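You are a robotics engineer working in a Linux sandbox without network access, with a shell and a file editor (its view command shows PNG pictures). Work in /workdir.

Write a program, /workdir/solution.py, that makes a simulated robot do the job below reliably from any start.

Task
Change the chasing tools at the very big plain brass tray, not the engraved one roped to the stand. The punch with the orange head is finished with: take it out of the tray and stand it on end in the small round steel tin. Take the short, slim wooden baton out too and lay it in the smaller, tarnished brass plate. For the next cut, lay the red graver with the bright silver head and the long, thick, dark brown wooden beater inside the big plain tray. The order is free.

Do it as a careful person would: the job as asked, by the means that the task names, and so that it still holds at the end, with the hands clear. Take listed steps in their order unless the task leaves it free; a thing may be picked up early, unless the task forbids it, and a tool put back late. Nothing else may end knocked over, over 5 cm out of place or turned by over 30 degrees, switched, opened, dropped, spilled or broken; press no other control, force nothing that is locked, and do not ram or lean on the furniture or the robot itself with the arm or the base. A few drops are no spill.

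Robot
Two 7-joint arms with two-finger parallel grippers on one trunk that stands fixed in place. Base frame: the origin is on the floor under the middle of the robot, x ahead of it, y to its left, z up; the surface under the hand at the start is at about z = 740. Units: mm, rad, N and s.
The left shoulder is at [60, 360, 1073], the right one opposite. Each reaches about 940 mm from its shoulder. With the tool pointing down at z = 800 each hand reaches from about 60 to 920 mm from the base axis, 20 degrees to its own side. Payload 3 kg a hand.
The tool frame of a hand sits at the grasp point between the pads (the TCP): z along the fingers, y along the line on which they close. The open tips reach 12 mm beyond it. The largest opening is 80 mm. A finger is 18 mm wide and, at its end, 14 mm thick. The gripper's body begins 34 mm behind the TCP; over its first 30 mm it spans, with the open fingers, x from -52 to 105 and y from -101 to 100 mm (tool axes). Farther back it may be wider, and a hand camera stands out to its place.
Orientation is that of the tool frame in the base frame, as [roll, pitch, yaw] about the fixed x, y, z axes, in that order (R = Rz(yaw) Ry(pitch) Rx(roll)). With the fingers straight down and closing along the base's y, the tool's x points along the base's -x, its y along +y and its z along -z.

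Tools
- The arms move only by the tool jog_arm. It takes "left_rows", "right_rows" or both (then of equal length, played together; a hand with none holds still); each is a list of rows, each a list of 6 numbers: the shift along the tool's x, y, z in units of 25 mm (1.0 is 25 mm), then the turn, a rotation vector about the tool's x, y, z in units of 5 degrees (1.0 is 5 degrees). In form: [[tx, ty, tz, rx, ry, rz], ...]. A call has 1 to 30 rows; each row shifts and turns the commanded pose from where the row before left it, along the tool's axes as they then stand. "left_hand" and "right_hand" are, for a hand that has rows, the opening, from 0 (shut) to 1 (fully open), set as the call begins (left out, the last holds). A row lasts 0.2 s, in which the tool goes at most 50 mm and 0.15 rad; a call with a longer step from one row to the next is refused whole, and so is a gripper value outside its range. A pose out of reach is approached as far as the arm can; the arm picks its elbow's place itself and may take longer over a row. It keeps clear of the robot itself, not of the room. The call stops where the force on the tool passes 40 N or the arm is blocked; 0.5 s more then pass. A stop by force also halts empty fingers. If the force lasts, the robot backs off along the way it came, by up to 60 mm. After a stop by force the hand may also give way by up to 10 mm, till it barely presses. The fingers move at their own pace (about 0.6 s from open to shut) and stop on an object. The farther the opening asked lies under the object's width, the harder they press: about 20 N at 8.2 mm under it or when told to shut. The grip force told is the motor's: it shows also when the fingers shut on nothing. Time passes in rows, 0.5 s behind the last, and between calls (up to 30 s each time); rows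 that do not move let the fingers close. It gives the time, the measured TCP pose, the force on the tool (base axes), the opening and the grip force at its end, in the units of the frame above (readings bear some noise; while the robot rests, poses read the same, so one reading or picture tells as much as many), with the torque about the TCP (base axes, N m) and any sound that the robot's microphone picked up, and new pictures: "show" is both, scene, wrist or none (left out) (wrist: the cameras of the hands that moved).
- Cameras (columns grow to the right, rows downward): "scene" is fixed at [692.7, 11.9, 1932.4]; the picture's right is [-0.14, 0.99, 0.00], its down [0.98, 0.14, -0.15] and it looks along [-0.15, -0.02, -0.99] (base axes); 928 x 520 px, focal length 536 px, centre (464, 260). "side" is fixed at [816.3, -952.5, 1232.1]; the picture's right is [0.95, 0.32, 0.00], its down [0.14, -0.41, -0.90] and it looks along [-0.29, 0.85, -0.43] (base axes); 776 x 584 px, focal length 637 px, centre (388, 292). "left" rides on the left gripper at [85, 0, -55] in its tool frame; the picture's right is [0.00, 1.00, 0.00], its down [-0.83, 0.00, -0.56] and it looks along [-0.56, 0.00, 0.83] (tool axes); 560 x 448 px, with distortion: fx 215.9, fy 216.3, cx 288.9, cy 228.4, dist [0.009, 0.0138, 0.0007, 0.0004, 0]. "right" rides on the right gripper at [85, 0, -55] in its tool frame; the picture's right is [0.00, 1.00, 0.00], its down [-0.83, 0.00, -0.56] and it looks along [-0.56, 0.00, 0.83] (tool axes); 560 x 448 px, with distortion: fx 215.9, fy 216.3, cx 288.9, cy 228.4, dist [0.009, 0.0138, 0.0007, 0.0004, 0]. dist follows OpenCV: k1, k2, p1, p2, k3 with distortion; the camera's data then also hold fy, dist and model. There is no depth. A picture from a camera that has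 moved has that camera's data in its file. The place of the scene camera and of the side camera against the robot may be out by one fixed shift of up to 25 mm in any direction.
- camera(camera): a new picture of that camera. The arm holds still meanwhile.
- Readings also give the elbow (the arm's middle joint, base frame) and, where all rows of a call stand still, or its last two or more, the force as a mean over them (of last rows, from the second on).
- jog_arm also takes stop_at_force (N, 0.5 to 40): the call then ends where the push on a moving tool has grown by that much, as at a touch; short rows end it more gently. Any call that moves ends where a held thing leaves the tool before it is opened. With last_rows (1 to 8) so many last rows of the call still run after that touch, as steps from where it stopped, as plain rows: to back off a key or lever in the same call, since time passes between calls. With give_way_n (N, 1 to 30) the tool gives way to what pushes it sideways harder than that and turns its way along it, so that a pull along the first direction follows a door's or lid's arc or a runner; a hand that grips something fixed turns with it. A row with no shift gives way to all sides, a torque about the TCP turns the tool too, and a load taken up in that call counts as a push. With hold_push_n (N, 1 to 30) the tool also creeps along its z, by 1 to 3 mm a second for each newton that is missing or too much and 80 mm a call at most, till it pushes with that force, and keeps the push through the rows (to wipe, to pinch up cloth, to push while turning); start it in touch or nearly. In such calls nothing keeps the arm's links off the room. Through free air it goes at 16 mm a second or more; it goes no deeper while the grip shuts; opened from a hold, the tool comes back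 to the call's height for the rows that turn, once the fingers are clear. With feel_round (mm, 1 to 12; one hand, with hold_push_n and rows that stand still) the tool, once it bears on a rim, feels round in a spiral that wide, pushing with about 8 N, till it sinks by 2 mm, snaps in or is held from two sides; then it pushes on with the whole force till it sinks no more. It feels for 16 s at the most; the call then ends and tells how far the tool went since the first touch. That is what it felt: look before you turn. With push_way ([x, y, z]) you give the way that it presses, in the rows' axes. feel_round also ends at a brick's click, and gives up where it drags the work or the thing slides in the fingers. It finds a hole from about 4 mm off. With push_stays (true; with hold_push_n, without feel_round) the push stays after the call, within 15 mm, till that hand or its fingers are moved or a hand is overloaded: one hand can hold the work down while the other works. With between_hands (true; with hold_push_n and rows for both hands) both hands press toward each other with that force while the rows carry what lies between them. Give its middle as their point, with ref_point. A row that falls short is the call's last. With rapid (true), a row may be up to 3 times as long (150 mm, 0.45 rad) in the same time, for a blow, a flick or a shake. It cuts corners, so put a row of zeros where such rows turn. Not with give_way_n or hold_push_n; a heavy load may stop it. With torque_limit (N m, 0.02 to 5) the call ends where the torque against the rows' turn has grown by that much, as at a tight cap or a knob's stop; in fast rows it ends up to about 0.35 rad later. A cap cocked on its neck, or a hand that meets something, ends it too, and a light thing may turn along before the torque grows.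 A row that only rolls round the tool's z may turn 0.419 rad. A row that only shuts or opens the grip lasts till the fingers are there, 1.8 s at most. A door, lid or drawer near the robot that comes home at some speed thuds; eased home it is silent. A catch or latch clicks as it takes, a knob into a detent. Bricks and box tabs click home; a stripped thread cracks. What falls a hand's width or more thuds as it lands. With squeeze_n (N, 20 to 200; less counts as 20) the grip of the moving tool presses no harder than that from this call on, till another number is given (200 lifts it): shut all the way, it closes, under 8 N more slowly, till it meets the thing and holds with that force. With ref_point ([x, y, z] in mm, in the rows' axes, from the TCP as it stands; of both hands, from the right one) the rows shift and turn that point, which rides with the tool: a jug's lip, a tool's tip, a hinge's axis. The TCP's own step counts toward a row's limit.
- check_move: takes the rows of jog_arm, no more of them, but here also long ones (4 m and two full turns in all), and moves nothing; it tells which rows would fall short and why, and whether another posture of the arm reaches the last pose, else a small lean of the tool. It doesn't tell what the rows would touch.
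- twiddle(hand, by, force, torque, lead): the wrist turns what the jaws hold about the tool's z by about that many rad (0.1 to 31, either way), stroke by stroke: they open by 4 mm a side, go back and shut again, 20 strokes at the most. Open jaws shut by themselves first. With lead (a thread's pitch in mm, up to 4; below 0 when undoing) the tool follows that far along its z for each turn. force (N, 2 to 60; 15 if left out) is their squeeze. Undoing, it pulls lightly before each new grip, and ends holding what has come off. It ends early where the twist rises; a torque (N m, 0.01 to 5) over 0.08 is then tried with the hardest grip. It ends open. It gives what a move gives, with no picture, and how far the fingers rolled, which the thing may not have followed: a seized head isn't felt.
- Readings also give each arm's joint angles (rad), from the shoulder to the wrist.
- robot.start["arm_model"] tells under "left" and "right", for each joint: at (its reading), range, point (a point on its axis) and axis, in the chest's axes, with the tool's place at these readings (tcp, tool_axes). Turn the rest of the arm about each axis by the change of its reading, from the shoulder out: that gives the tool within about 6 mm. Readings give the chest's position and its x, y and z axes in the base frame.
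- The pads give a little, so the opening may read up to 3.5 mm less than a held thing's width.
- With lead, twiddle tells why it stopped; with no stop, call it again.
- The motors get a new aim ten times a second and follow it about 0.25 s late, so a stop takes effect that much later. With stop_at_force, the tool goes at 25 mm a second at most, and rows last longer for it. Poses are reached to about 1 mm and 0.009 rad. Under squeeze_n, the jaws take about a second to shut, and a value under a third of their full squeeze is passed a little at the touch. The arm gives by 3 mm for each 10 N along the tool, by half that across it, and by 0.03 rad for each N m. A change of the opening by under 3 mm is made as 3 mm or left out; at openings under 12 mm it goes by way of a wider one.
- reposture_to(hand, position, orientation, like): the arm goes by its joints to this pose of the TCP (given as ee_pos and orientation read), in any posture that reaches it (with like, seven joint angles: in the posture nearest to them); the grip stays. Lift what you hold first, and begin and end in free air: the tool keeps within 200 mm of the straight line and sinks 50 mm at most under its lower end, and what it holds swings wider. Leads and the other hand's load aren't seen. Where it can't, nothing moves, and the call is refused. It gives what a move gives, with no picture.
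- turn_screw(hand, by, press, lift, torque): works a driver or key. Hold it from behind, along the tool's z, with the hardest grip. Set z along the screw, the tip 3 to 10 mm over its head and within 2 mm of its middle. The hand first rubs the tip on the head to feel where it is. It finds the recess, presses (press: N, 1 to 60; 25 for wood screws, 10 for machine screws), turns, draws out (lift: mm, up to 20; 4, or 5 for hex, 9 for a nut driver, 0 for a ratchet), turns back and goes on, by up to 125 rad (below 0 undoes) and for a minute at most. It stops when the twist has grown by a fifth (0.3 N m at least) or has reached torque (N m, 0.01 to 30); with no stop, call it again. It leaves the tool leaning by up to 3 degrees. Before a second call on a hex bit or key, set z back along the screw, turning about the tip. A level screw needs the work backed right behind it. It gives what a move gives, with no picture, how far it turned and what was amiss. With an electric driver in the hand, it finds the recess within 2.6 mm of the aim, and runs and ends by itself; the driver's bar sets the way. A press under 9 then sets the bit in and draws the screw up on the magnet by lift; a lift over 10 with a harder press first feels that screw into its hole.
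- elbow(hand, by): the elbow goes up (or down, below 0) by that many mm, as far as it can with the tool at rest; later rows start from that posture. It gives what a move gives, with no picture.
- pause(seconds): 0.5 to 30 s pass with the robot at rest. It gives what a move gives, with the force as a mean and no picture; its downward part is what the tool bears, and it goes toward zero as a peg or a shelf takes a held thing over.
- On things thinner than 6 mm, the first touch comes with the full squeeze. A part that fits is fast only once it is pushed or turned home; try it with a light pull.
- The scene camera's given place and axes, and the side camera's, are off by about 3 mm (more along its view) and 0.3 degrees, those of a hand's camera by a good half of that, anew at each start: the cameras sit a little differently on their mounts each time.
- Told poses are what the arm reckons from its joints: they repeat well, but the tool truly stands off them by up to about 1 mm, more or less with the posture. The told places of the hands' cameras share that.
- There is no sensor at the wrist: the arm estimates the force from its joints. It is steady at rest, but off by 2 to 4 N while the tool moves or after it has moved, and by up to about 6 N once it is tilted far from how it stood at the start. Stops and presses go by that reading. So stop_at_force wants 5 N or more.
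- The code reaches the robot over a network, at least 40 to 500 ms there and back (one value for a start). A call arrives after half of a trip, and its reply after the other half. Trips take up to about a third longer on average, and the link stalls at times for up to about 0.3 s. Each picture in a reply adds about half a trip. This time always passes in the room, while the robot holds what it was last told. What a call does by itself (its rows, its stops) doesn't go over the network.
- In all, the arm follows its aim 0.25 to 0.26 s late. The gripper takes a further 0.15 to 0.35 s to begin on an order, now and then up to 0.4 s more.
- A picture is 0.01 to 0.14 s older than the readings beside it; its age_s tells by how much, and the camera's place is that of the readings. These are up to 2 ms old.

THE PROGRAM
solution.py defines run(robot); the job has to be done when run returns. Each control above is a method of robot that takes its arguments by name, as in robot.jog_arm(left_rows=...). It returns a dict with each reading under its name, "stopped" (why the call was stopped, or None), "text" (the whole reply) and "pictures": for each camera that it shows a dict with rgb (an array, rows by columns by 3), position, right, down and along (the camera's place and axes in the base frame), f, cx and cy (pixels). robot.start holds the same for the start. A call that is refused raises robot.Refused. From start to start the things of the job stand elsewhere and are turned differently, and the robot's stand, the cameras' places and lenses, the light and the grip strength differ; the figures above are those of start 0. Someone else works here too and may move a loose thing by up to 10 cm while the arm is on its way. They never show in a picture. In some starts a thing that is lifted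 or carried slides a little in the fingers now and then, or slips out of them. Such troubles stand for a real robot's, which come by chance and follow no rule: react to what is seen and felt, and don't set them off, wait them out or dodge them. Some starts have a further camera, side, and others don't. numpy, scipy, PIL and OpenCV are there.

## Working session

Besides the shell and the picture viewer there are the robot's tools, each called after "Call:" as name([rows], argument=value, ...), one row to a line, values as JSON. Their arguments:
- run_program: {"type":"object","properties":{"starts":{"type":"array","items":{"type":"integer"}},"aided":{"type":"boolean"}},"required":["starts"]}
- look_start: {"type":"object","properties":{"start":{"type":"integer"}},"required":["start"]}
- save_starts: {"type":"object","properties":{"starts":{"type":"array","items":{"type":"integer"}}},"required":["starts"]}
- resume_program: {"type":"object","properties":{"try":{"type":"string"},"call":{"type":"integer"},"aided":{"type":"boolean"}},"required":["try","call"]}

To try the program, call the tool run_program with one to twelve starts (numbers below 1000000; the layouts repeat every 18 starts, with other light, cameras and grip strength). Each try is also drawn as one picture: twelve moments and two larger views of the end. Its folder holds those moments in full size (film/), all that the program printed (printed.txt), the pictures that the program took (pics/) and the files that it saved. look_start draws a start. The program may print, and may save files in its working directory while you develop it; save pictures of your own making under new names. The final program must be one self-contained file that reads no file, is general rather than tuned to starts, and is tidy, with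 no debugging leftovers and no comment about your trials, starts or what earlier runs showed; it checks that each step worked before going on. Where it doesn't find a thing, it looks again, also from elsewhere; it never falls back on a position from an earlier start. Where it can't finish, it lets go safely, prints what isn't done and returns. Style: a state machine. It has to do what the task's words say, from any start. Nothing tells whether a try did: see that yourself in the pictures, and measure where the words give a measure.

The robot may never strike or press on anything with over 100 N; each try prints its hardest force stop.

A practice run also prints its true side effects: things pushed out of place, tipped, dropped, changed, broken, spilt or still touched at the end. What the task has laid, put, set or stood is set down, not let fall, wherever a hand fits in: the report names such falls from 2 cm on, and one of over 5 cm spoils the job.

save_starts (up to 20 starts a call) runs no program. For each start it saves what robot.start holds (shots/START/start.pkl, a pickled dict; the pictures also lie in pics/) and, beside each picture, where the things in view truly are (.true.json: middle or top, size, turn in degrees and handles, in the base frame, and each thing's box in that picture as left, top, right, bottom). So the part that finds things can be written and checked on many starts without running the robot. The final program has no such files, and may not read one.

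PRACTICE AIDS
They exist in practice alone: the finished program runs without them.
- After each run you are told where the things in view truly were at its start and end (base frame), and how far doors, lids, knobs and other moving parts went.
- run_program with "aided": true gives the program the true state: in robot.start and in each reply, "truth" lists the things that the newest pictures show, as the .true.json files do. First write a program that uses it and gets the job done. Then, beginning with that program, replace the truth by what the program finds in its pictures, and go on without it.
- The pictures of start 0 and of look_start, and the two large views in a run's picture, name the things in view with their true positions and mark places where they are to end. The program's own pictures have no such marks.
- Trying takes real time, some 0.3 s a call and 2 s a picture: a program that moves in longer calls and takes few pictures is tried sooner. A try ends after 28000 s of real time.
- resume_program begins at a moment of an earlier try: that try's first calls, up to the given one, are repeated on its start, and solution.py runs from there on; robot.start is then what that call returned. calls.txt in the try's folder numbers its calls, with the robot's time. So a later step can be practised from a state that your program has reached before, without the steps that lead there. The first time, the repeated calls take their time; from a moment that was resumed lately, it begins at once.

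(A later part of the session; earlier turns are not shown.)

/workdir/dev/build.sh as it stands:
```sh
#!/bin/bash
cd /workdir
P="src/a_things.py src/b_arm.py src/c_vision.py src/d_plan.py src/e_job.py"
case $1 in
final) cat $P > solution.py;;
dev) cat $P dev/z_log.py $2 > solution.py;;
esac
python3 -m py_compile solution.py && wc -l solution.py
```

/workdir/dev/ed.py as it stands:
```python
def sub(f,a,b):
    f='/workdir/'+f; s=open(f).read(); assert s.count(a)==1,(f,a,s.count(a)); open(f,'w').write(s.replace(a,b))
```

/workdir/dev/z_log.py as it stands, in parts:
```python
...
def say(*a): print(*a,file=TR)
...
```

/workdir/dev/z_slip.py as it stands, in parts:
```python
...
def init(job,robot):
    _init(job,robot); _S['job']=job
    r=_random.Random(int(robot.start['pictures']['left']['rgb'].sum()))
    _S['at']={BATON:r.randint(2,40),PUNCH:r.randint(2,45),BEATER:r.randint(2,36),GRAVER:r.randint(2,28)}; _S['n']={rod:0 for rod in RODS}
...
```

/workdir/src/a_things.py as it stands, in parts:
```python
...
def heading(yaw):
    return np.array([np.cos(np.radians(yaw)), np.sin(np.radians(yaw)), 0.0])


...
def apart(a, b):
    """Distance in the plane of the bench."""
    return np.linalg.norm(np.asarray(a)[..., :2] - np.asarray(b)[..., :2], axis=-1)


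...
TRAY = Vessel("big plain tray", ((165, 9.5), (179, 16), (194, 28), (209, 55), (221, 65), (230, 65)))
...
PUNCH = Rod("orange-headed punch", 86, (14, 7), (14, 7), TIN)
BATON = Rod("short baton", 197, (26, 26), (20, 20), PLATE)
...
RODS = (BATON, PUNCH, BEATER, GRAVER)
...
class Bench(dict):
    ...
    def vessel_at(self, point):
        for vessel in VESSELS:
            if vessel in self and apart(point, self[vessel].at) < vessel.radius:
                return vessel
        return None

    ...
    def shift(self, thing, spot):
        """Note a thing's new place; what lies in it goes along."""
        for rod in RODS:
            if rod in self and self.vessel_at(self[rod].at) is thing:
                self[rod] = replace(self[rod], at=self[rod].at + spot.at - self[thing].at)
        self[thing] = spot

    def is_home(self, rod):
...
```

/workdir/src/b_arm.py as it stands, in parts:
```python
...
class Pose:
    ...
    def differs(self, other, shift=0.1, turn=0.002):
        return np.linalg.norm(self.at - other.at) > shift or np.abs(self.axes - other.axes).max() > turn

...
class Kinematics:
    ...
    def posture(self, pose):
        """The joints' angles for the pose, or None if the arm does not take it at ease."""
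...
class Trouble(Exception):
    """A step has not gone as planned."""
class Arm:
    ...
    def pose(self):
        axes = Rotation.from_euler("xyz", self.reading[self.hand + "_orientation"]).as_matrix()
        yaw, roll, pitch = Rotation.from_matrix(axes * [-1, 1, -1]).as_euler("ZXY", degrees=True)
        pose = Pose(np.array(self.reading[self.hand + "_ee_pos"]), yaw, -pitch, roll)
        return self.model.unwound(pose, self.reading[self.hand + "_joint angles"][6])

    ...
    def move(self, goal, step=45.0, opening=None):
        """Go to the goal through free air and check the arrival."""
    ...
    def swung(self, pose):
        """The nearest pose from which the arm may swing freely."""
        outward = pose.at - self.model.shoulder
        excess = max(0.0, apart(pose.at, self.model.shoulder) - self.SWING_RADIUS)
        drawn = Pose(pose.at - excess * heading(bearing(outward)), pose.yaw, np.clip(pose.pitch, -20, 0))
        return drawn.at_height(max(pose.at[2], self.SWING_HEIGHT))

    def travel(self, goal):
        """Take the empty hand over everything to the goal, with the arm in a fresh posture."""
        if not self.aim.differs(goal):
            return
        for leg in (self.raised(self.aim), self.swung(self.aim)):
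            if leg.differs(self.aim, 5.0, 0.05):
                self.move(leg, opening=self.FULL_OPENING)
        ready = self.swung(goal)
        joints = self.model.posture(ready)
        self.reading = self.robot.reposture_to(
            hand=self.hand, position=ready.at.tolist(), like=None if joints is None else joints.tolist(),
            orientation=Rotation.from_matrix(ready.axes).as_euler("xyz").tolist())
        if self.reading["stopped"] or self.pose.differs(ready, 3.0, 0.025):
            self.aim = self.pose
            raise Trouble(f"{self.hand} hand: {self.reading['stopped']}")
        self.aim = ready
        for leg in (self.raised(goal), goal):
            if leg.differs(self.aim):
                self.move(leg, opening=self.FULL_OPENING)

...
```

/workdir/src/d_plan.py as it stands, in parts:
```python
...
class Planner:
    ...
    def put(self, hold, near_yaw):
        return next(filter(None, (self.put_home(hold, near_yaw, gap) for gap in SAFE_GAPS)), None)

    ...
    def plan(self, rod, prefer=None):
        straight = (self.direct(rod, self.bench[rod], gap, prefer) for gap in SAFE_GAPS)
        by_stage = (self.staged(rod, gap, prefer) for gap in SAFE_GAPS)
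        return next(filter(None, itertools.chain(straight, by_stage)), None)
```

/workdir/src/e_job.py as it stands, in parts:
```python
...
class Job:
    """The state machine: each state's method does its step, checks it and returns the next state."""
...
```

Call:
run_program(starts=[778820,301,302,303], aided=true)

```text
start 778820: the program ran to its end; ended at 1006 s after 381 calls; force stops 0; side effects: punch orange on the floor; baton was dropped, not set down; short wooden baton was let fall 9 cm into its place; picture: runs/026_start778820/film.png
truly, at the start (base frame, mm): orange-headed punch middle [538.0, 340.0, 751.0], turned -90.0 degrees; punch tin middle [552.0, -17.0, 775.0], turned 125.0 degrees; short wooden baton middle [610.0, 230.0, 760.0], turned 0.0 degrees; tarnished brass plate middle [507.0, -264.0, 751.0], turned -163.0 degrees; red graver middle [480.0, -29.0, 745.0], turned 0.0 degrees; big blank tray middle [614.0, 340.0, 775.0], turned -90.0 degrees; dark wooden beater middle [876.0, 61.0, 766.0], turned 35.0 degrees
truly, at the end (base frame, mm): orange-headed punch middle [742.0, 188.0, 5.0], turned 144.0 degrees; punch tin middle [608.0, -86.0, 775.0], turned 127.0 degrees; short wooden baton middle [511.0, -269.0, 758.0], turned -10.0 degrees; tarnished brass plate middle [507.0, -264.0, 751.0], turned -163.0 degrees; red graver middle [662.0, 247.0, 756.0], turned 169.0 degrees; big blank tray middle [614.0, 340.0, 775.0], turned -90.0 degrees; dark wooden beater middle [618.0, 341.0, 765.0], turned 36.0 degrees
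truly, parts that move: phone clamp jaw slides from 0 (shut) to 18 (open) mm: -0.1 at the start, -0.1 to -0.1 on the way, -0.1 at the end
AIM: left hand: the held thing left the tool
AIM: right hand: the held thing left the tool
AIM: left hand: the held thing left the tool
AIM: left hand: the held thing left the tool
Not done: the orange-headed punch is not seen in the steel tin.

start 301: the program ran to its end; ended at 515 s after 226 calls; force stops 0; side effects: beater was dropped, not set down; dark wooden beater was let fall 11 cm into its place; picture: runs/026_start301/film.png
truly, at the start (base frame, mm): orange-headed punch middle [488.0, 290.0, 751.0], turned -90.0 degrees; punch tin middle [507.0, -179.0, 775.0], turned -120.0 degrees; short wooden baton middle [560.0, 180.0, 760.0], turned 0.0 degrees; tarnished brass plate middle [450.0, -461.0, 751.0], turned 62.0 degrees; red graver middle [430.0, -79.0, 745.0], turned 0.0 degrees; big blank tray middle [564.0, 290.0, 775.0], turned -90.0 degrees; dark wooden beater middle [826.0, 11.0, 766.0], turned 35.0 degrees; black footed tray middle [846.0, -395.0, 799.0], turned 0.0 degrees; black footed tray middle [847.0, -392.0, 782.0], turned -45.0 degrees; power bank middle [711.0, 586.0, 749.0], turned -180.0 degrees; black footed tray middle [848.0, -390.0, 765.0], turned -90.0 degrees; power bank plug middle [761.0, 586.0, 749.0], turned -178.0 degrees
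truly, at the end (base frame, mm): orange-headed punch middle [492.0, -201.0, 786.0], turned 94.0 degrees; punch tin middle [502.0, -185.0, 775.0], turned -127.0 degrees; short wooden baton middle [450.0, -460.0, 758.0], turned 21.0 degrees; tarnished brass plate middle [450.0, -461.0, 751.0], turned 62.0 degrees; red graver middle [530.0, 236.0, 753.0], turned 127.0 degrees; big blank tray middle [565.0, 289.0, 775.0], turned -90.0 degrees; dark wooden beater middle [560.0, 287.0, 765.0], turned 32.0 degrees
AIM: right hand: the held thing left the tool
AIM: right hand: the held thing left the tool
AIM: right hand: the held thing left the tool
SURVEY: it found no way there; nothing moved

start 302: the program ran to its end; ended at 704 s after 296 calls; force stops 0; side effects: beater was dropped, not set down; dark wooden beater was let fall 11 cm into its place; picture: runs/026_start302/film.png
truly, at the start (base frame, mm): orange-headed punch middle [538.0, 340.0, 751.0], turned -90.0 degrees; punch tin middle [552.0, -17.0, 775.0], turned 125.0 degrees; short wooden baton middle [610.0, 230.0, 760.0], turned 0.0 degrees; tarnished brass plate middle [507.0, -264.0, 751.0], turned -163.0 degrees; red graver middle [480.0, -29.0, 745.0], turned 0.0 degrees; big blank tray middle [614.0, 340.0, 775.0], turned -90.0 degrees; dark wooden beater middle [876.0, 61.0, 766.0], turned 35.0 degrees
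truly, at the end (base frame, mm): orange-headed punch middle [557.0, 36.0, 786.0], turned -149.0 degrees; punch tin middle [561.0, 52.0, 775.0], turned 122.0 degrees; short wooden baton middle [507.0, -266.0, 760.0], turned -1.0 degrees; tarnished brass plate middle [507.0, -264.0, 751.0], turned -163.0 degrees; red graver middle [520.0, 389.0, 751.0], turned 0.0 degrees; big blank tray middle [614.0, 340.0, 775.0], turned -90.0 degrees; dark wooden beater middle [614.0, 340.0, 770.0], turned 50.0 degrees
AIM: left hand: the held thing left the tool
AIM: right hand: the held thing left the tool
AIM: left hand: the held thing left the tool
CARRY: left hand: the held thing left the tool

start 303: the program ran to its end; ended at 684 s after 256 calls; force stops 0; side effects: punch orange was dropped, not set down; picture: runs/026_start303/film.png
truly, at the start (base frame, mm): orange-headed punch middle [488.0, 340.0, 751.0], turned -90.0 degrees; punch tin middle [539.0, 16.0, 775.0], turned 84.0 degrees; short wooden baton middle [560.0, 230.0, 760.0], turned 0.0 degrees; tarnished brass plate middle [424.0, -268.0, 751.0], turned 77.0 degrees; red graver middle [430.0, -29.0, 745.0], turned 0.0 degrees; big blank tray middle [564.0, 340.0, 775.0], turned -90.0 degrees; dark wooden beater middle [826.0, 61.0, 766.0], turned 35.0 degrees; black-headed punch middle [852.0, -55.0, 744.0], turned 70.0 degrees
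truly, at the end (base frame, mm): orange-headed punch middle [532.0, 15.0, 778.0], turned -13.0 degrees; punch tin middle [535.0, 14.0, 775.0], turned 85.0 degrees; short wooden baton middle [424.0, -270.0, 761.0], turned 79.0 degrees; tarnished brass plate middle [424.0, -268.0, 751.0], turned 77.0 degrees; red graver middle [369.0, 283.0, 746.0], turned 58.0 degrees; big blank tray middle [565.0, 339.0, 775.0], turned -90.0 degrees; dark wooden beater middle [566.0, 340.0, 770.0], turned 39.0 degrees
AIM: left hand: the held thing left the tool
AIM: right hand: the held thing left the tool
AIM: left hand: the held thing left the tool
AIM: left hand: the held thing left the tool
Not done: the red graver is not seen in the big plain tray.
```

```bash
cd /workdir; for s in 778820 301 302 303; do echo "=== $s"; grep -E "^\[.*(GRASP|SET_DOWN|RECOVER)|\*\*|!!|moved|LOW|nothing" runs/026_start$s/trace.txt | grep -v RECOVER | cut -c1-150 | sed 's/  */ /g; s/orange-headed //; s/short wooden //; s/dark wooden //' | awk '/moved/{ $0=substr($0,1,120)} {print}' | uniq | head -60; done > v/o.txt; sed -n 1,125p v/o.txt
```

```text
=== 778820
[ 67.5] GRASP short baton left at [612.8 227.4 884.7] y-0 p-0 w80.0 s0 flip180 p0 r-6 sk0 stage False
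 ** injected slip of short baton at [ 506.2 -267.1 886.8]
 !! Trouble('left hand: the held thing left the tool')
 moved baton ((610.0, 230.0, 760.0), 0.0, 2) -> ((499.0, -274.0, 758.0), -10.0, 0)
[ 165.6] GRASP short baton right at [ 497.4 -274.3 878.8] y-10 p-0 w80.0 s0 flip180 p0 r0 sk0 stage False
 moved baton ((499.0, -274.0, 758.0), -10.0, 0) -> ((510.0, -268.0, 875.0), -10.0, 0)
[ 184.6] SET_DOWN short baton right at [ 507.5 -267.9 877.8] y-10 p-0 w25.9
 moved baton ((510.0, -268.0, 875.0), -10.0, 0) -> ((511.0, -269.0, 758.0), -10.0, 0)
[ 215.5] GRASP punch right at [500.1 341.1 843.7] y180 p-30 w80.0 s-37 flip180 p-25 r0 sk0 stage False
 moved punch ((538.0, 340.0, 752.0), -90.0, 89) -> ((499.0, -57.0, 890.0), -161.0, 61)
 ** injected slip of punch at [526.4 -13.7 939.2]
 !! Trouble('right hand: the held thing left the tool')
 moved punch ((499.0, -57.0, 890.0), -161.0, 61) -> ((742.0, 188.0, 5.0), 144.0, 87)
 moved punch tin ((552.0, -17.0, 775.0), 125.0, 0) -> ((551.0, -21.0, 775.0), 125.0, 0)
 punch LOW sc 0.89 sh 4.00 oth 0.71 at [681.4 611. 744. ] y-2 err [-306.6 -297.6 124.5]
 punch LOW sc 0.85 sh 1.00 oth 0.81 at [675.6 538.5 750.1] y-17 err [-244.5 -259.7 108.7]
 punch LOW sc 0.80 sh 1.00 oth 0.78 at [485.7 148.3 744. ] y150 err [ 182.8 -184. -84.3]
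 punch LOW sc 0.88 sh 4.00 oth 0.83 at [785. 515.9 744. ] y-31 err [-290.5 -158. 95.2]
 punch LOW sc 0.86 sh 1.00 oth 0.00 at [742.9 513. 751. ] y-36 err [-263.5 -190.4 89.9]
 punch LOW sc 0.86 sh 1.00 oth 0.81 at [765.5 505.2 751.3] y-30 err [-270.4 -167.5 96. ]
[ 387.4] GRASP dark beater left at [820.3 26.4 890.5] y-145 p-36 w80.0 s-80 flip180 p-26.2 r0 sk0 stage False
 ** injected slip of dark beater at [619. 178.5 887.6]
 !! Trouble('left hand: the held thing left the tool')
 moved beater ((876.0, 61.0, 766.0), 35.0, 0) -> ((608.0, 345.0, 764.0), 35.0, 177)
 punch LOW sc 0.88 sh 4.00 oth 0.71 at [679.9 611.1 744. ] y-2 err [-305.8 -299. 124.1]
 punch LOW sc 0.84 sh 1.00 oth 0.83 at [763.5 494.2 750.4] y-33 err [-260.4 -162.6 92.9]
 punch LOW sc 0.76 sh 1.00 oth 0.76 at [ 617.9 -264. 747. ] y85 err [ 438.6 165.3 -149.3]
 punch LOW sc 0.84 sh 4.00 oth 0.80 at [677.2 564.7 744. ] y-8 err [-266.7 -273.8 118.2]
 punch LOW sc 0.84 sh 1.00 oth 0.82 at [766.7 502.7 750.4] y-33 err [-269.2 -165. 93.1]
 punch LOW sc 0.90 sh 1.00 oth 0.85 at [742. 516.8 750.2] y156 err [-266. -193.2 -78.2]
 punch LOW sc 0.80 sh 1.00 oth 0.80 at [798. 444.9 750.8] y116 err [-240.7 -105.7 -117.8]
[ 595.2] GRASP dark beater left at [601.9 343.9 894.9] y-145 p-23 w80.0 s10 flip180 p-22.6 r0 sk0 stage False
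 moved beater ((608.0, 345.0, 764.0), 35.0, 177) -> ((622.0, 340.0, 888.0), 36.0, 177)
 tray LOW sc 0.73 sh 1.00 oth 0.68 at [593.3 340.3 740. ] y0 err [-20.7 0.3]
 moved beater ((622.0, 340.0, 888.0), 36.0, 177) -> ((621.0, 339.0, 998.0), 36.0, 177)
[ 618.7] SET_DOWN dark beater left at [625.5 342.6 998.1] y-144 p-23 w47.7
 moved beater ((621.0, 339.0, 998.0), 36.0, 177) -> ((619.0, 340.0, 765.0), 36.0, 176)
 moved punch tin ((551.0, -21.0, 775.0), 125.0, 0) -> ((608.0, -86.0, 775.0), 127.0, 0)
[ 653.6] GRASP red graver left at [479.2 -40.6 836.9] y-75 p-0 w79.7 s-12 flip180 p0 r0 sk15 stage False
 ** injected slip of red graver at [638.6 164.1 881.8]
 !! Trouble('left hand: the held thing left the tool')
 moved red graver ((480.0, -29.0, 745.0), 0.0, 87) -> ((563.0, 234.0, 753.0), 169.0, 87)
 punch LOW sc 0.89 sh 4.00 oth 0.69 at [683.7 610.7 744. ] y-2 err [-307.8 -295.6 123.8]
 punch LOW sc 0.88 sh 1.00 oth 0.83 at [726.5 516.8 751.1] y151 err [-256.9 -205.8 -82.7]
 punch LOW sc 0.82 sh 4.00 oth 0.82 at [662. 567.8 744. ] y166 err [-260.3 -288. -67.6]
 punch LOW sc 0.83 sh 1.00 oth 0.00 at [675.9 547.4 750.4] y-13 err [-252. -264.7 112.5]
 punch LOW sc 0.86 sh 1.00 oth 0.80 at [756.2 507.8 751.6] y138 err [-267.1 -176.5 -95.7]
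[ 812.6] GRASP red graver left at [562.1 211.8 843.6] y83 p-15 w80.0 s-24 flip0 p-15 r0 sk0 stage False
 moved red graver ((563.0, 234.0, 753.0), 169.0, 87) -> ((667.0, 246.0, 869.0), 162.0, 81)
[ 831.9] SET_DOWN red graver left at [665. 228.4 882.6] y82 p-15 w12.8
 moved red graver ((667.0, 246.0, 869.0), 162.0, 81) -> ((662.0, 247.0, 756.0), 169.0, 87)
 punch LOW sc 0.89 sh 4.00 oth 0.71 at [681.9 610.9 744. ] y-3 err [-306.8 -297.2 123.5]
 punch LOW sc 0.85 sh 1.00 oth 0.81 at [669.9 541. 750.6] y-17 err [-243.2 -265.8 109.3]
 punch LOW sc 0.79 sh 1.00 oth 0.75 at [ 617.6 -262.8 747. ] y85 err [ 437.8 164.3 -148.8]
 punch LOW sc 0.82 sh 4.00 oth 0.81 at [784.1 516.5 744. ] y-31 err [-290.5 -159. 94.7]
 punch LOW sc 0.84 sh 1.00 oth 0.82 at [743. 512.9 751.6] y-36 err [-263.4 -190.2 90.2]
 punch LOW sc 0.89 sh 1.00 oth 0.82 at [766.7 503.6 751.9] y-32 err [-269.8 -165.5 94.1]
 punch LOW sc 0.90 sh 1.00 oth 0.84 at [741. 516.9 751.6] y156 err [-265.5 -194.1 -78.1]
=== 301
[ 42.0] GRASP short baton right at [560.5 182.2 884.8] y1 p0 w79.9 s0 flip0 p0 r-6 sk0 stage False
 ** injected slip of short baton at [ 513.3 -401.1 886.1]
 !! Trouble('right hand: the held thing left the tool')
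 moved baton ((560.0, 180.0, 760.0), 0.0, 2) -> ((510.0, -400.0, 770.0), 19.0, 7)
[ 119.9] GRASP short baton right at [ 495.9 -407.3 882.3] y17 p-0 w79.9 s-18 flip0 p0 r6 sk0 stage False
 moved baton ((510.0, -400.0, 770.0), 19.0, 7) -> ((450.0, -462.0, 888.0), 20.0, 8)
[ 135.8] SET_DOWN short baton right at [ 434.6 -468.2 881.1] y19 p0 w25.8
 moved baton ((450.0, -462.0, 888.0), 20.0, 8) -> ((450.0, -460.0, 758.0), 21.0, 0)
[ 159.8] GRASP punch right at [452.2 290.3 842.1] y180 p-35 w79.9 s-37 flip180 p-35 r0 sk0 stage False
 moved punch ((488.0, 290.0, 751.0), -90.0, 89) -> ((452.0, -201.0, 896.0), -171.0, 54)
 ** injected slip of punch at [ 493.3 -167.1 946.3]
 !! Trouble('right hand: the held thing left the tool')
 moved punch ((452.0, -201.0, 896.0), -171.0, 54) -> ((644.0, -48.0, 752.0), 142.0, 97)
 moved punch tin ((507.0, -179.0, 775.0), -120.0, 0) -> ((502.0, -185.0, 775.0), -127.0, 0)
[ 238.7] GRASP punch left at [617.8 -71.5 839.5] y-138 p-35 w79.9 s-37 flip180 p-35 r0 sk0 stage False
 moved punch ((644.0, -48.0, 752.0), 142.0, 97) -> ((464.0, -138.0, 901.0), 113.0, 62)
 moved punch ((464.0, -138.0, 901.0), 113.0, 62) -> ((499.0, -193.0, 915.0), 95.0, 21)
[ 258.3] SET_DOWN punch left at [ 497.4 -193.8 952.7] y-127 p41 w12.6
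 moved punch ((499.0, -193.0, 915.0), 95.0, 21) -> ((492.0, -201.0, 786.0), 94.0, 13)
[ 294.1] GRASP dark beater right at [821.5 10.4 889.4] y215 p-23 w79.9 s0 flip180 p-23.0 r0 sk0 stage False
 ** injected slip of dark beater at [614.3 198.1 887. ]
 !! Trouble('right hand: the held thing left the tool')
 !! Refused('it found no way there; nothing moved')
 moved beater ((826.0, 11.0, 766.0), 35.0, 0) -> ((550.0, 298.0, 765.0), 32.0, 177)
 beater LOW sc 0.96 sh 1.00 oth 0.47 at [554.6 301. 749.3] y32 err [5.5 0.2 0.3]
[ 371.7] GRASP dark beater right at [543.1 291.9 894.7] y212 p-22 w79.9 s10 flip180 p-22.6 r0 sk0 stage False
 moved beater ((550.0, 298.0, 765.0), 32.0, 177) -> ((560.0, 286.0, 893.0), 32.0, 177)
[ 388.1] SET_DOWN dark beater right at [572.3 294.4 892.4] y212 p-23 w49.0
 moved beater ((560.0, 286.0, 893.0), 32.0, 177) -> ((560.0, 287.0, 765.0), 32.0, 177)
 beater LOW sc 0.97 sh 1.00 oth 0.34 at [557.9 286.5 749.3] y32 err [-2.1 0.7 0.1]
[ 419.0] GRASP red graver left at [429.8 -89.3 836.1] y-91 p-0 w79.9 s-12 flip180 p0 r0 sk0 stage False
 moved red graver ((430.0, -79.0, 745.0), 0.0, 87) -> ((613.0, 201.0, 873.0), 0.0, 87)
[ 437.8] SET_DOWN red graver left at [613.6 190.5 881.6] y-90 p0 w11.9
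 moved red graver ((613.0, 201.0, 873.0), 0.0, 87) -> ((530.0, 236.0, 753.0), 127.0, 89)
=== 302
[ 53.8] GRASP short baton left at [610.1 228. 883.7] y-0 p-0 w80.1 s0 flip0 p0 r-6 sk0 stage False
 ** injected slip of short baton at [602.2 -64.4 884.6]
 !! Trouble('left hand: the held thing left the tool')
 moved baton ((610.0, 230.0, 760.0), 0.0, 2) -> ((599.0, -87.0, 753.0), -1.0, 90)
[ 124.1] GRASP short baton right at [598.8 -86.9 881. ] y-1 p-24 w80.1 s0 flip0 p-24 r6 sk0 stage False
 moved punch tin ((552.0, -17.0, 775.0), 125.0, 0) -> ((561.0, 52.0, 775.0), 122.0, 0)
 moved baton ((599.0, -87.0, 753.0), -1.0, 90) -> ((507.0, -266.0, 878.0), -1.0, 90)
[ 143.4] SET_DOWN short baton right at [ 506.5 -266.5 883.8] y-1 p-24 w21.2
 moved baton ((507.0, -266.0, 878.0), -1.0, 90) -> ((507.0, -266.0, 760.0), -1.0, 90)
 tin LOW sc 0.43 sh 1.00 oth 0.22 at [532. -19. 740.] y0 err [-29. -71.]
[ 207.3] GRASP punch right at [500.3 339.3 843.5] y180 p-30 w80.1 s-37 flip180 p-30 r0 sk0 stage False
 ** injected slip of punch at [501.3 328.6 884.4]
 !! Trouble('right hand: the held thing left the tool')
 moved punch ((538.0, 340.0, 752.0), -90.0, 89) -> ((645.0, 322.0, 755.0), -92.0, 89)
[ 291.1] GRASP punch left at [632.7 321.9 842.5] y-1 p-0 w79.6 s-12 flip0 p0 r0 sk0 stage True
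[ 307.1] SET_DOWN punch left at [633.4 322.4 880.2] y-2 p-0 w10.5
 moved punch ((645.0, 322.0, 755.0), -92.0, 89) -> ((600.0, 385.0, 754.0), 89.0, 89)
[ 332.7] GRASP punch left at [584.6 383.5 842.3] y-1 p-0 w79.6 s-12 flip0 p0 r0 sk0 stage True
[ 348.9] SET_DOWN punch left at [585. 384.5 879.7] y-0 p-0 w11.2
 moved punch ((600.0, 385.0, 754.0), 89.0, 89) -> ((614.0, 346.0, 754.0), 117.0, 89)
[ 377.1] GRASP punch left at [579.7 331.6 844.6] y-125 p-35 w80.1 s-37 flip180 p-35 r0 sk30 stage False
 moved punch ((614.0, 346.0, 754.0), 117.0, 89) -> ((507.0, 83.0, 891.0), -162.0, 53)
 moved punch ((507.0, 83.0, 891.0), -162.0, 53) -> ((559.0, 41.0, 905.0), -149.0, 12)
[ 399.5] SET_DOWN punch left at [560.5 40.6 951.8] y-104 p42 w12.8
 moved punch ((559.0, 41.0, 905.0), -149.0, 12) -> ((557.0, 36.0, 786.0), -149.0, 16)
[ 428.4] GRASP dark beater left at [823.4 22.9 889.9] y-145 p-37 w80.1 s-90 flip180 p-26.6 r0 sk0 stage False
 ** injected slip of dark beater at [549.7 274.5 888. ]
 !! Trouble('left hand: the held thing left the tool')
 moved beater ((876.0, 61.0, 766.0), 35.0, 0) -> ((609.0, 338.0, 770.0), 49.0, 1)
[ 518.1] GRASP dark beater left at [605.8 332.6 894.3] y-130 p-22 w80.1 s10 flip180 p-22.6 r0 sk0 stage False
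```

```bash
cd /workdir; sed -n '126,$p' v/o.txt | grep -v "punch LOW" | cut -c1-130 | tail -48; grep -B6 -A3 Refused runs/026_start301/trace.txt
```

```text
 ** injected slip of red graver at [479.5 -40.4 881.6]
 !! Trouble('left hand: the held thing left the tool')
[ 631.0] GRASP red graver left at [477.4 -39.9 836.4] y-90 p-0 w79.7 s-12 flip180 p0 r0 sk0 stage False
 moved red graver ((480.0, -29.0, 746.0), 0.0, 87) -> ((526.0, 389.0, 875.0), 0.0, 87)
[ 652.0] SET_DOWN red graver left at [525.9 377.2 882. ] y-90 p0 w12.1
 moved red graver ((526.0, 389.0, 875.0), 0.0, 87) -> ((520.0, 389.0, 751.0), 0.0, 87)
 tin LOW sc 0.94 sh 1.00 oth 0.59 at [562.2 50.6 740. ] y0 err [ 1.2 -1.4]
=== 303
[ 55.3] GRASP short baton left at [561.8 229. 885.1] y-1 p-0 w80.0 s0 flip180 p0 r-6 sk0 stage False
 ** injected slip of short baton at [560.4 3.4 885.1]
 !! Trouble('left hand: the held thing left the tool')
 moved punch tin ((539.0, 16.0, 775.0), 84.0, 0) -> ((534.0, 14.0, 775.0), 85.0, 0)
 moved baton ((560.0, 230.0, 760.0), 0.0, 2) -> ((583.0, -73.0, 757.0), 54.0, 49)
 baton LOW sc 0.96 sh 1.00 oth 0.27 at [583.3 -67.8 744. ] y54 err [4.4 2.8 0.4]
 baton LOW sc 0.85 sh 1.00 oth 0.77 at [402.4 454.4 742.7] y-125 err [320.5 456.1 0.8]
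 baton LOW sc 0.97 sh 1.00 oth 0.31 at [582.5 -76.1 744. ] y53 err [-2.8 -1.4 -1.4]
[ 158.1] GRASP short baton right at [578.9 -90.6 876.8] y68 p12 w80.0 s0 flip0 p12 r0 sk15 stage False
 moved baton ((583.0, -73.0, 757.0), 54.0, 49) -> ((423.0, -270.0, 882.0), 79.0, 44)
[ 180.0] SET_DOWN short baton right at [ 422.4 -271.2 879.4] y78 p12 w27.7
 moved baton ((423.0, -270.0, 882.0), 79.0, 44) -> ((424.0, -270.0, 761.0), 79.0, 49)
[ 210.1] GRASP punch right at [451.3 339.1 841.1] y179 p-30 w79.8 s-37 flip180 p-30 r0 sk0 stage False
 moved punch ((488.0, 340.0, 751.0), -90.0, 89) -> ((488.0, -29.0, 891.0), -151.0, 59)
 ** injected slip of punch at [491.1 4.5 929.9]
 !! Trouble('right hand: the held thing left the tool')
 moved punch ((488.0, -29.0, 891.0), -151.0, 59) -> ((543.0, -90.0, 745.0), -151.0, 87)
[ 309.3] GRASP punch left at [536.1 -79.6 838.9] y-63 p-15 w80.0 s-12 flip0 p-15 r0 sk0 stage True
[ 328.1] SET_DOWN punch left at [536.9 -77.5 882.8] y-62 p-15 w10.7
 moved punch ((543.0, -90.0, 745.0), -151.0, 87) -> ((569.0, 340.0, 754.0), -94.0, 89)
[ 367.6] GRASP punch right at [531.7 342.1 845.4] y190 p-35 w80.0 s-37 flip180 p-35 r0 sk15 stage False
 moved punch ((569.0, 340.0, 754.0), -94.0, 89) -> ((492.0, -29.0, 895.0), -148.0, 54)
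 moved punch ((492.0, -29.0, 895.0), -148.0, 54) -> ((530.0, 25.0, 910.0), -148.0, 12)
[ 393.3] SET_DOWN punch right at [530.7 23.1 952.6] y121 p42 w12.6
 moved punch ((530.0, 25.0, 910.0), -148.0, 12) -> ((527.0, 30.0, 786.0), -148.0, 15)
[ 432.1] GRASP dark beater left at [822.2 59.2 889.6] y-145 p-23 w79.5 s0 flip180 p-23.0 r0 sk0 stage False
 ** injected slip of dark beater at [623.9 252. 887.4]
 !! Trouble('left hand: the held thing left the tool')
 moved beater ((826.0, 61.0, 766.0), 35.0, 0) -> ((588.0, 317.0, 772.0), 39.0, 5)
[ 531.0] GRASP dark beater left at [586.9 316.6 895.9] y-140 p-23 w80.0 s10 flip180 p-22.6 r0 sk0 stage False
 moved beater ((588.0, 317.0, 772.0), 39.0, 5) -> ((566.0, 340.0, 896.0), 39.0, 5)
[ 551.5] SET_DOWN dark beater left at [575.2 346.7 890. ] y-140 p-23 w48.8
 moved beater ((566.0, 340.0, 896.0), 39.0, 5) -> ((566.0, 340.0, 770.0), 39.0, 2)
[ 582.0] GRASP red graver left at [429.9 -40.8 836.3] y-105 p-0 w79.8 s-12 flip180 p-15 r0 sk0 stage False
 ** injected slip of red graver at [506.5 26.4 883.1]
 !! Trouble('left hand: the held thing left the tool')
 moved punch ((527.0, 30.0, 786.0), -148.0, 15) -> ((532.0, 15.0, 778.0), -13.0, 39)
 moved red graver ((430.0, -29.0, 745.0), 0.0, 87) -> ((369.0, 283.0, 746.0), 58.0, 87)
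 graver LOW sc 0.63 sh 4.00 oth 0.59 at [880.7 671.1 744. ] y-29 err [-228.3 -600.3 -176.7]
 graver LOW sc 0.61 sh 4.00 oth 0.59 at [877.9 685. 744. ] y-64 err [-218.6 -610.6 147.8]
[ 308.6] CARRY dark beater right at [825.2  11.1 785.9] y215 p-23 w47.3
[ 312.8] AIM dark beater right at [685.2 -85.5 886.7] y215 p-23 w47.3
   ** injected slip of dark beater at [614.3 198.1 887. ]
   !! Trouble('right hand: the held thing left the tool')
[ 320.3] RECOVER dark beater right at [614.3 198.1 887. ] y215 p-23 w0.0
[ 325.6] SURVEY 
   !! Refused('it found no way there; nothing moved')
[ 327.5] RECOVER dark beater right at [ 489.1   72.1 1029.6] y215 p-20 w79.9
[ 327.5] SURVEY 
    look 29
```

```bash
cd /workdir; python3 - <<'EOF'
import sys; sys.path.insert(0,'dev')
from ed import sub
f='src/b_arm.py'
sub(f,'''        ready = self.swung(goal)
        joints = self.model.posture(ready)
        self.reading = self.robot.reposture_to(
            hand=self.hand, position=ready.at.tolist(), like=None if joints is None else joints.tolist(),
            orientation=Rotation.from_matrix(ready.axes).as_euler("xyz").tolist())
        if self.reading["stopped"] or self.pose.differs(ready, 3.0, 0.025):
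            self.aim = self.pose
            raise Trouble(f"{self.hand} hand: {self.reading['stopped']}")
        self.aim = ready
        for leg in''','''        self.swing(self.swung(goal))
        for leg in''')
sub(f,'''    def travel(self, goal):''','''    def swing(self, goal):
        """Go to the goal by the joints; where the robot finds no such way, by rows."""
        joints = self.model.posture(goal)
        try:
            self.reading = self.robot.reposture_to(
                hand=self.hand, position=goal.at.tolist(), like=None if joints is None else joints.tolist(),
                orientation=Rotation.from_matrix(goal.axes).as_euler("xyz").tolist())
        except self.robot.Refused:
            self.move(goal)
        if self.reading["stopped"] or self.pose.differs(goal, 3.0, 0.025):
            self.aim = self.pose
            raise Trouble(f"{self.hand} hand: {self.reading['stopped'] or 'fell short of its goal'}")
        self.aim = goal

    def travel(self, goal):''')
EOF
cat > dev/z_move.py <<'EOF'

# ---- injected belief errors: before each first approach, the rod's or its home's known place is put off
import random as _random
_S={'done':set()}
_choose=Job.choose; _carry=Job.carry
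def _off(job,thing):
    r=_S.setdefault('r',_random.Random(int(job.robot.start['pictures']['left']['rgb'].sum())))
    d=r.uniform(40,100)*heading(r.uniform(0,360))
    if thing in (BATON,PUNCH) and job.bench.vessel_at(job.bench[thing].at) is TRAY:
        while apart(job.bench[thing].at+d,job.bench[TRAY].at)>125: d=r.uniform(40,100)*heading(r.uniform(0,360))
    job.bench.shift(thing,replace(job.bench[thing],at=job.bench[thing].at+d)); say('   ** belief off',thing.name,d)
def choose(job):
    for rod in RODS:
        if rod in job.bench and not job.bench.is_home(rod):
            if rod not in _S['done']: _S['done'].add(rod); _off(job,rod)
            break
    return _choose(job)
def carry(job):
    if job.rod.home not in _S['done'] and not job.plan.stage:
        _S['done'].add(job.rod.home); _off(job,job.rod.home)
        job.plan.put=job.planner.put(job.hold,job.plan.put.yaw) or job.plan.put
    return _carry(job)
Job.choose=choose; Job.carry=carry
EOF
dev/build.sh dev dev/z_move.py
```

```text
1372 solution.py
```

Call:
run_program(starts=[311,312,320,316], aided=true)

```text
start 311: the program ran to its end; ended at 307 s after 138 calls; force stops 0; side effects: none; picture: runs/027_start311/film.png
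truly, at the start (base frame, mm): orange-headed punch middle [438.0, 340.0, 751.0], turned -90.0 degrees; punch tin middle [516.0, -30.0, 775.0], turned 2.0 degrees; short wooden baton middle [510.0, 230.0, 760.0], turned 0.0 degrees; tarnished brass plate middle [424.0, -404.0, 751.0], turned 5.0 degrees; red graver middle [380.0, -29.0, 745.0], turned 0.0 degrees; big blank tray middle [514.0, 340.0, 775.0], turned -90.0 degrees; dark wooden beater middle [776.0, 61.0, 766.0], turned 35.0 degrees; black-headed punch middle [802.0, -55.0, 744.0], turned 70.0 degrees; black footed tray middle [796.0, -344.0, 799.0], turned 0.0 degrees; black footed tray middle [797.0, -342.0, 782.0], turned -45.0 degrees; black footed tray middle [798.0, -340.0, 765.0], turned -90.0 degrees; power bank middle [661.0, 636.0, 749.0], turned -180.0 degrees
truly, at the end (base frame, mm): orange-headed punch middle [508.0, -15.0, 786.0], turned -156.0 degrees; punch tin middle [516.0, -30.0, 775.0], turned 2.0 degrees; short wooden baton middle [426.0, -402.0, 758.0], turned 0.0 degrees; tarnished brass plate middle [424.0, -404.0, 751.0], turned 5.0 degrees; red graver middle [421.0, 456.0, 752.0], turned 122.0 degrees; big blank tray middle [514.0, 340.0, 775.0], turned -90.0 degrees; dark wooden beater middle [515.0, 334.0, 771.0], turned 45.0 degrees

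start 312: the program ran to its end; ended at 317 s after 141 calls; force stops 0; side effects: none; picture: runs/027_start312/film.png
truly, at the start (base frame, mm): orange-headed punch middle [438.0, 240.0, 751.0], turned -90.0 degrees; punch tin middle [482.0, -115.0, 775.0], turned -15.0 degrees; short wooden baton middle [510.0, 130.0, 760.0], turned 0.0 degrees; tarnished brass plate middle [438.0, -391.0, 751.0], turned -170.0 degrees; red graver middle [380.0, -129.0, 745.0], turned 0.0 degrees; big blank tray middle [514.0, 240.0, 775.0], turned -90.0 degrees; dark wooden beater middle [776.0, -39.0, 766.0], turned 35.0 degrees; black footed tray middle [796.0, -445.0, 799.0], turned 0.0 degrees; black footed tray middle [797.0, -442.0, 782.0], turned -45.0 degrees
truly, at the end (base frame, mm): orange-headed punch middle [475.0, -99.0, 786.0], turned 177.0 degrees; punch tin middle [482.0, -115.0, 775.0], turned -15.0 degrees; short wooden baton middle [438.0, -392.0, 758.0], turned -1.0 degrees; tarnished brass plate middle [438.0, -391.0, 751.0], turned -170.0 degrees; red graver middle [457.0, 324.0, 752.0], turned -16.0 degrees; big blank tray middle [514.0, 240.0, 775.0], turned -90.0 degrees; dark wooden beater middle [513.0, 237.0, 770.0], turned 34.0 degrees
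truly, parts that move: phone clamp jaw slides from 0 (shut) to 18 (open) mm: -0.1 at the start, -0.1 to -0.1 on the way, -0.1 at the end

start 320: the program ran to its end; ended at 294 s after 140 calls; force stops 0; side effects: none; picture: runs/027_start320/film.png
truly, at the start (base frame, mm): orange-headed punch middle [538.0, 340.0, 751.0], turned -90.0 degrees; punch tin middle [552.0, -17.0, 775.0], turned 125.0 degrees; short wooden baton middle [610.0, 230.0, 760.0], turned 0.0 degrees; tarnished brass plate middle [507.0, -264.0, 751.0], turned -163.0 degrees; red graver middle [480.0, -29.0, 745.0], turned 0.0 degrees; big blank tray middle [614.0, 340.0, 775.0], turned -90.0 degrees; dark wooden beater middle [876.0, 61.0, 766.0], turned 35.0 degrees; black-headed punch middle [902.0, -55.0, 744.0], turned 70.0 degrees; black footed tray middle [896.0, -344.0, 799.0], turned 0.0 degrees; black footed tray middle [897.0, -342.0, 782.0], turned -45.0 degrees; black footed tray middle [898.0, -340.0, 765.0], turned -90.0 degrees; power bank middle [761.0, 636.0, 749.0], turned -180.0 degrees
truly, at the end (base frame, mm): orange-headed punch middle [546.0, -2.0, 785.0], turned -160.0 degrees; punch tin middle [552.0, -17.0, 775.0], turned 125.0 degrees; short wooden baton middle [513.0, -263.0, 758.0], turned 0.0 degrees; tarnished brass plate middle [507.0, -264.0, 751.0], turned -163.0 degrees; red graver middle [669.0, 261.0, 756.0], turned 163.0 degrees; big blank tray middle [614.0, 340.0, 775.0], turned -90.0 degrees; dark wooden beater middle [626.0, 347.0, 772.0], turned 44.0 degrees

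start 316: the program ran to its end; ended at 405 s after 162 calls; force stops 0; side effects: none; picture: runs/027_start316/film.png
truly, at the start (base frame, mm): orange-headed punch middle [488.0, 390.0, 751.0], turned -90.0 degrees; punch tin middle [516.0, 99.0, 775.0], turned -81.0 degrees; short wooden baton middle [560.0, 280.0, 760.0], turned 0.0 degrees; tarnished brass plate middle [445.0, -321.0, 751.0], turned -45.0 degrees; red graver middle [430.0, 21.0, 745.0], turned 0.0 degrees; big blank tray middle [564.0, 390.0, 775.0], turned -90.0 degrees; dark wooden beater middle [826.0, 111.0, 766.0], turned 35.0 degrees
truly, at the end (base frame, mm): orange-headed punch middle [506.0, 112.0, 785.0], turned -132.0 degrees; punch tin middle [516.0, 99.0, 775.0], turned -81.0 degrees; short wooden baton middle [442.0, -320.0, 758.0], turned 0.0 degrees; tarnished brass plate middle [445.0, -321.0, 751.0], turned -45.0 degrees; red graver middle [471.0, 442.0, 751.0], turned -1.0 degrees; big blank tray middle [564.0, 390.0, 775.0], turned -90.0 degrees; dark wooden beater middle [565.0, 396.0, 771.0], turned 54.0 degrees
truly, parts that move: phone clamp jaw slides from 0 (shut) to 18 (open) mm: -0.1 at the start, -0.1 to -0.1 on the way, -0.1 at the end
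```

```bash
cd /workdir; for s in 311 312 320 316; do echo "=== $s"; grep -E "^\[.*(SURVEY|RECOVER)|\*\*|!!|LOW|nothing|   left|tray .*ok.*sh 1" runs/027_start$s/trace.txt | cut -c1-130 | sed 's/  */ /g; s/orange-headed //; s/short wooden //; s/dark wooden //; s/ F \[.*//' | tr '\n' ';' ; echo; done
```

```text
=== 311
[ 0.0] SURVEY ; ** belief off short baton [-7.9 45. 0. ]; left 0.2; ** belief off tarnished plate [ 47. -65.4 0. ]; plate LOW sc 0.81 sh 1.00 oth 0.08 at [ 463.7 -401.3 740. ] y0 err [39.7 2.7]; left 2.7; ** belief off punch [12.9 66.3 0. ]; left -3.5; ** belief off steel tin [55.6 10.7 0. ]; left -2.7; ** belief off dark beater [ 2.1 66. 0. ]; left 1.8; ** belief off big plain tray [-35.7 -85.5 0. ]; tray ok sc 1.32 sh 1.00 oth 0.64 at [514. 332.4 740. ] y0 err [-0. -7.6]; tray ok sc 1.19 sh 1.00 oth 0.35 at [519.4 339.9 740. ] y0 err [ 5.4 -0.1]; left 2.0; ** belief off red graver [-69. -41.1 0. ]; left -4.3; tray ok sc 1.36 sh 1.00 oth 0.39 at [513. 336.2 740. ] y0 err [-1. -3.8]; left -2.1;[ 267.5] SURVEY ;
=== 312
[ 0.0] SURVEY ; ** belief off short baton [-64.6 12.6 0. ]; left 1.5; ** belief off tarnished plate [-40.3 27.5 0. ]; left 0.7; ** belief off punch [23.6 90. 0. ]; left -3.2; ** belief off steel tin [-60.4 78.1 0. ]; left -1.0; ** belief off dark beater [ 50. -17.1 0. ]; left 1.1; ** belief off big plain tray [ 75. -21.8 0. ]; tray ok sc 1.56 sh 1.00 oth 0.42 at [510.4 235.5 740. ] y0 err [-3.6 -4.5]; tray LOW sc 0.84 sh 1.00 oth 0.64 at [492.5 229.7 740. ] y0 err [-21.5 -10.3]; tray ok sc 1.70 sh 1.00 oth 0.39 at [516.6 236.9 740. ] y0 err [ 2.6 -3.1]; left 1.6; ** belief off red graver [-88.2 -33.5 0. ]; left -5.1; tray ok sc 1.33 sh 1.00 oth 0.56 at [514.6 237.5 740. ] y0 err [ 0.6 -2.5]; left -2.8;[ 282.6] SURVEY ;
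=== 320
[ 0.0] SURVEY ; ** belief off short baton [76.4 31. 0. ]; left -0.3; ** belief off tarnished plate [84.8 43.5 0. ]; left 1.3; ** belief off punch [-18.7 -68. 0. ]; left -2.7; ** belief off steel tin [-70.7 37. 0. ]; left -4.7; ** belief off dark beater [ 87.6 -15.7 0. ]; left 0.4; ** belief off big plain tray [17.2 60.4 0. ]; tray ok sc 1.23 sh 1.00 oth 0.43 at [624. 345.9 740. ] y0 err [10. 5.9]; left 2.8; ** belief off red graver [-19.9 71. 0. ]; left -5.6; tray ok sc 1.28 sh 1.00 oth 0.46 at [623.9 343.4 740. ] y0 err [9.9 3.4]; left 0.4;[ 262.2] SURVEY ;
=== 316
[ 0.0] SURVEY ; ** belief off short baton [42.4 79.4 0. ]; left -2.1; ** belief off tarnished plate [ 68.4 -67.4 0. ]; left 6.3; ** belief off punch [ 60.7 -19.1 0. ]; tray ok sc 1.71 sh 1.00 oth 0.39 at [562. 394.9 740. ] y0 err [-2. 4.9]; left -2.2; left -0.7; left -1.8; ** belief off steel tin [-9.2 95.9 0. ]; left -1.7; ** belief off dark beater [29.5 49. 0. ]; left 1.4; ** belief off big plain tray [64.6 54.1 0. ]; tray ok sc 1.59 sh 1.00 oth 0.26 at [562.2 390.6 740. ] y0 err [-1.8 0.6]; tray ok sc 1.37 sh 1.00 oth 0.59 at [564.9 391.4 740. ] y0 err [0.9 1.4]; left 6.0; ** belief off red graver [ 22.4 -96.5 0. ]; left -4.8; tray ok sc 1.49 sh 1.00 oth 0.30 at [567.6 393.6 740. ] y0 err [3.6 3.6]; left -1.1;[ 362.7] SURVEY ;
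```

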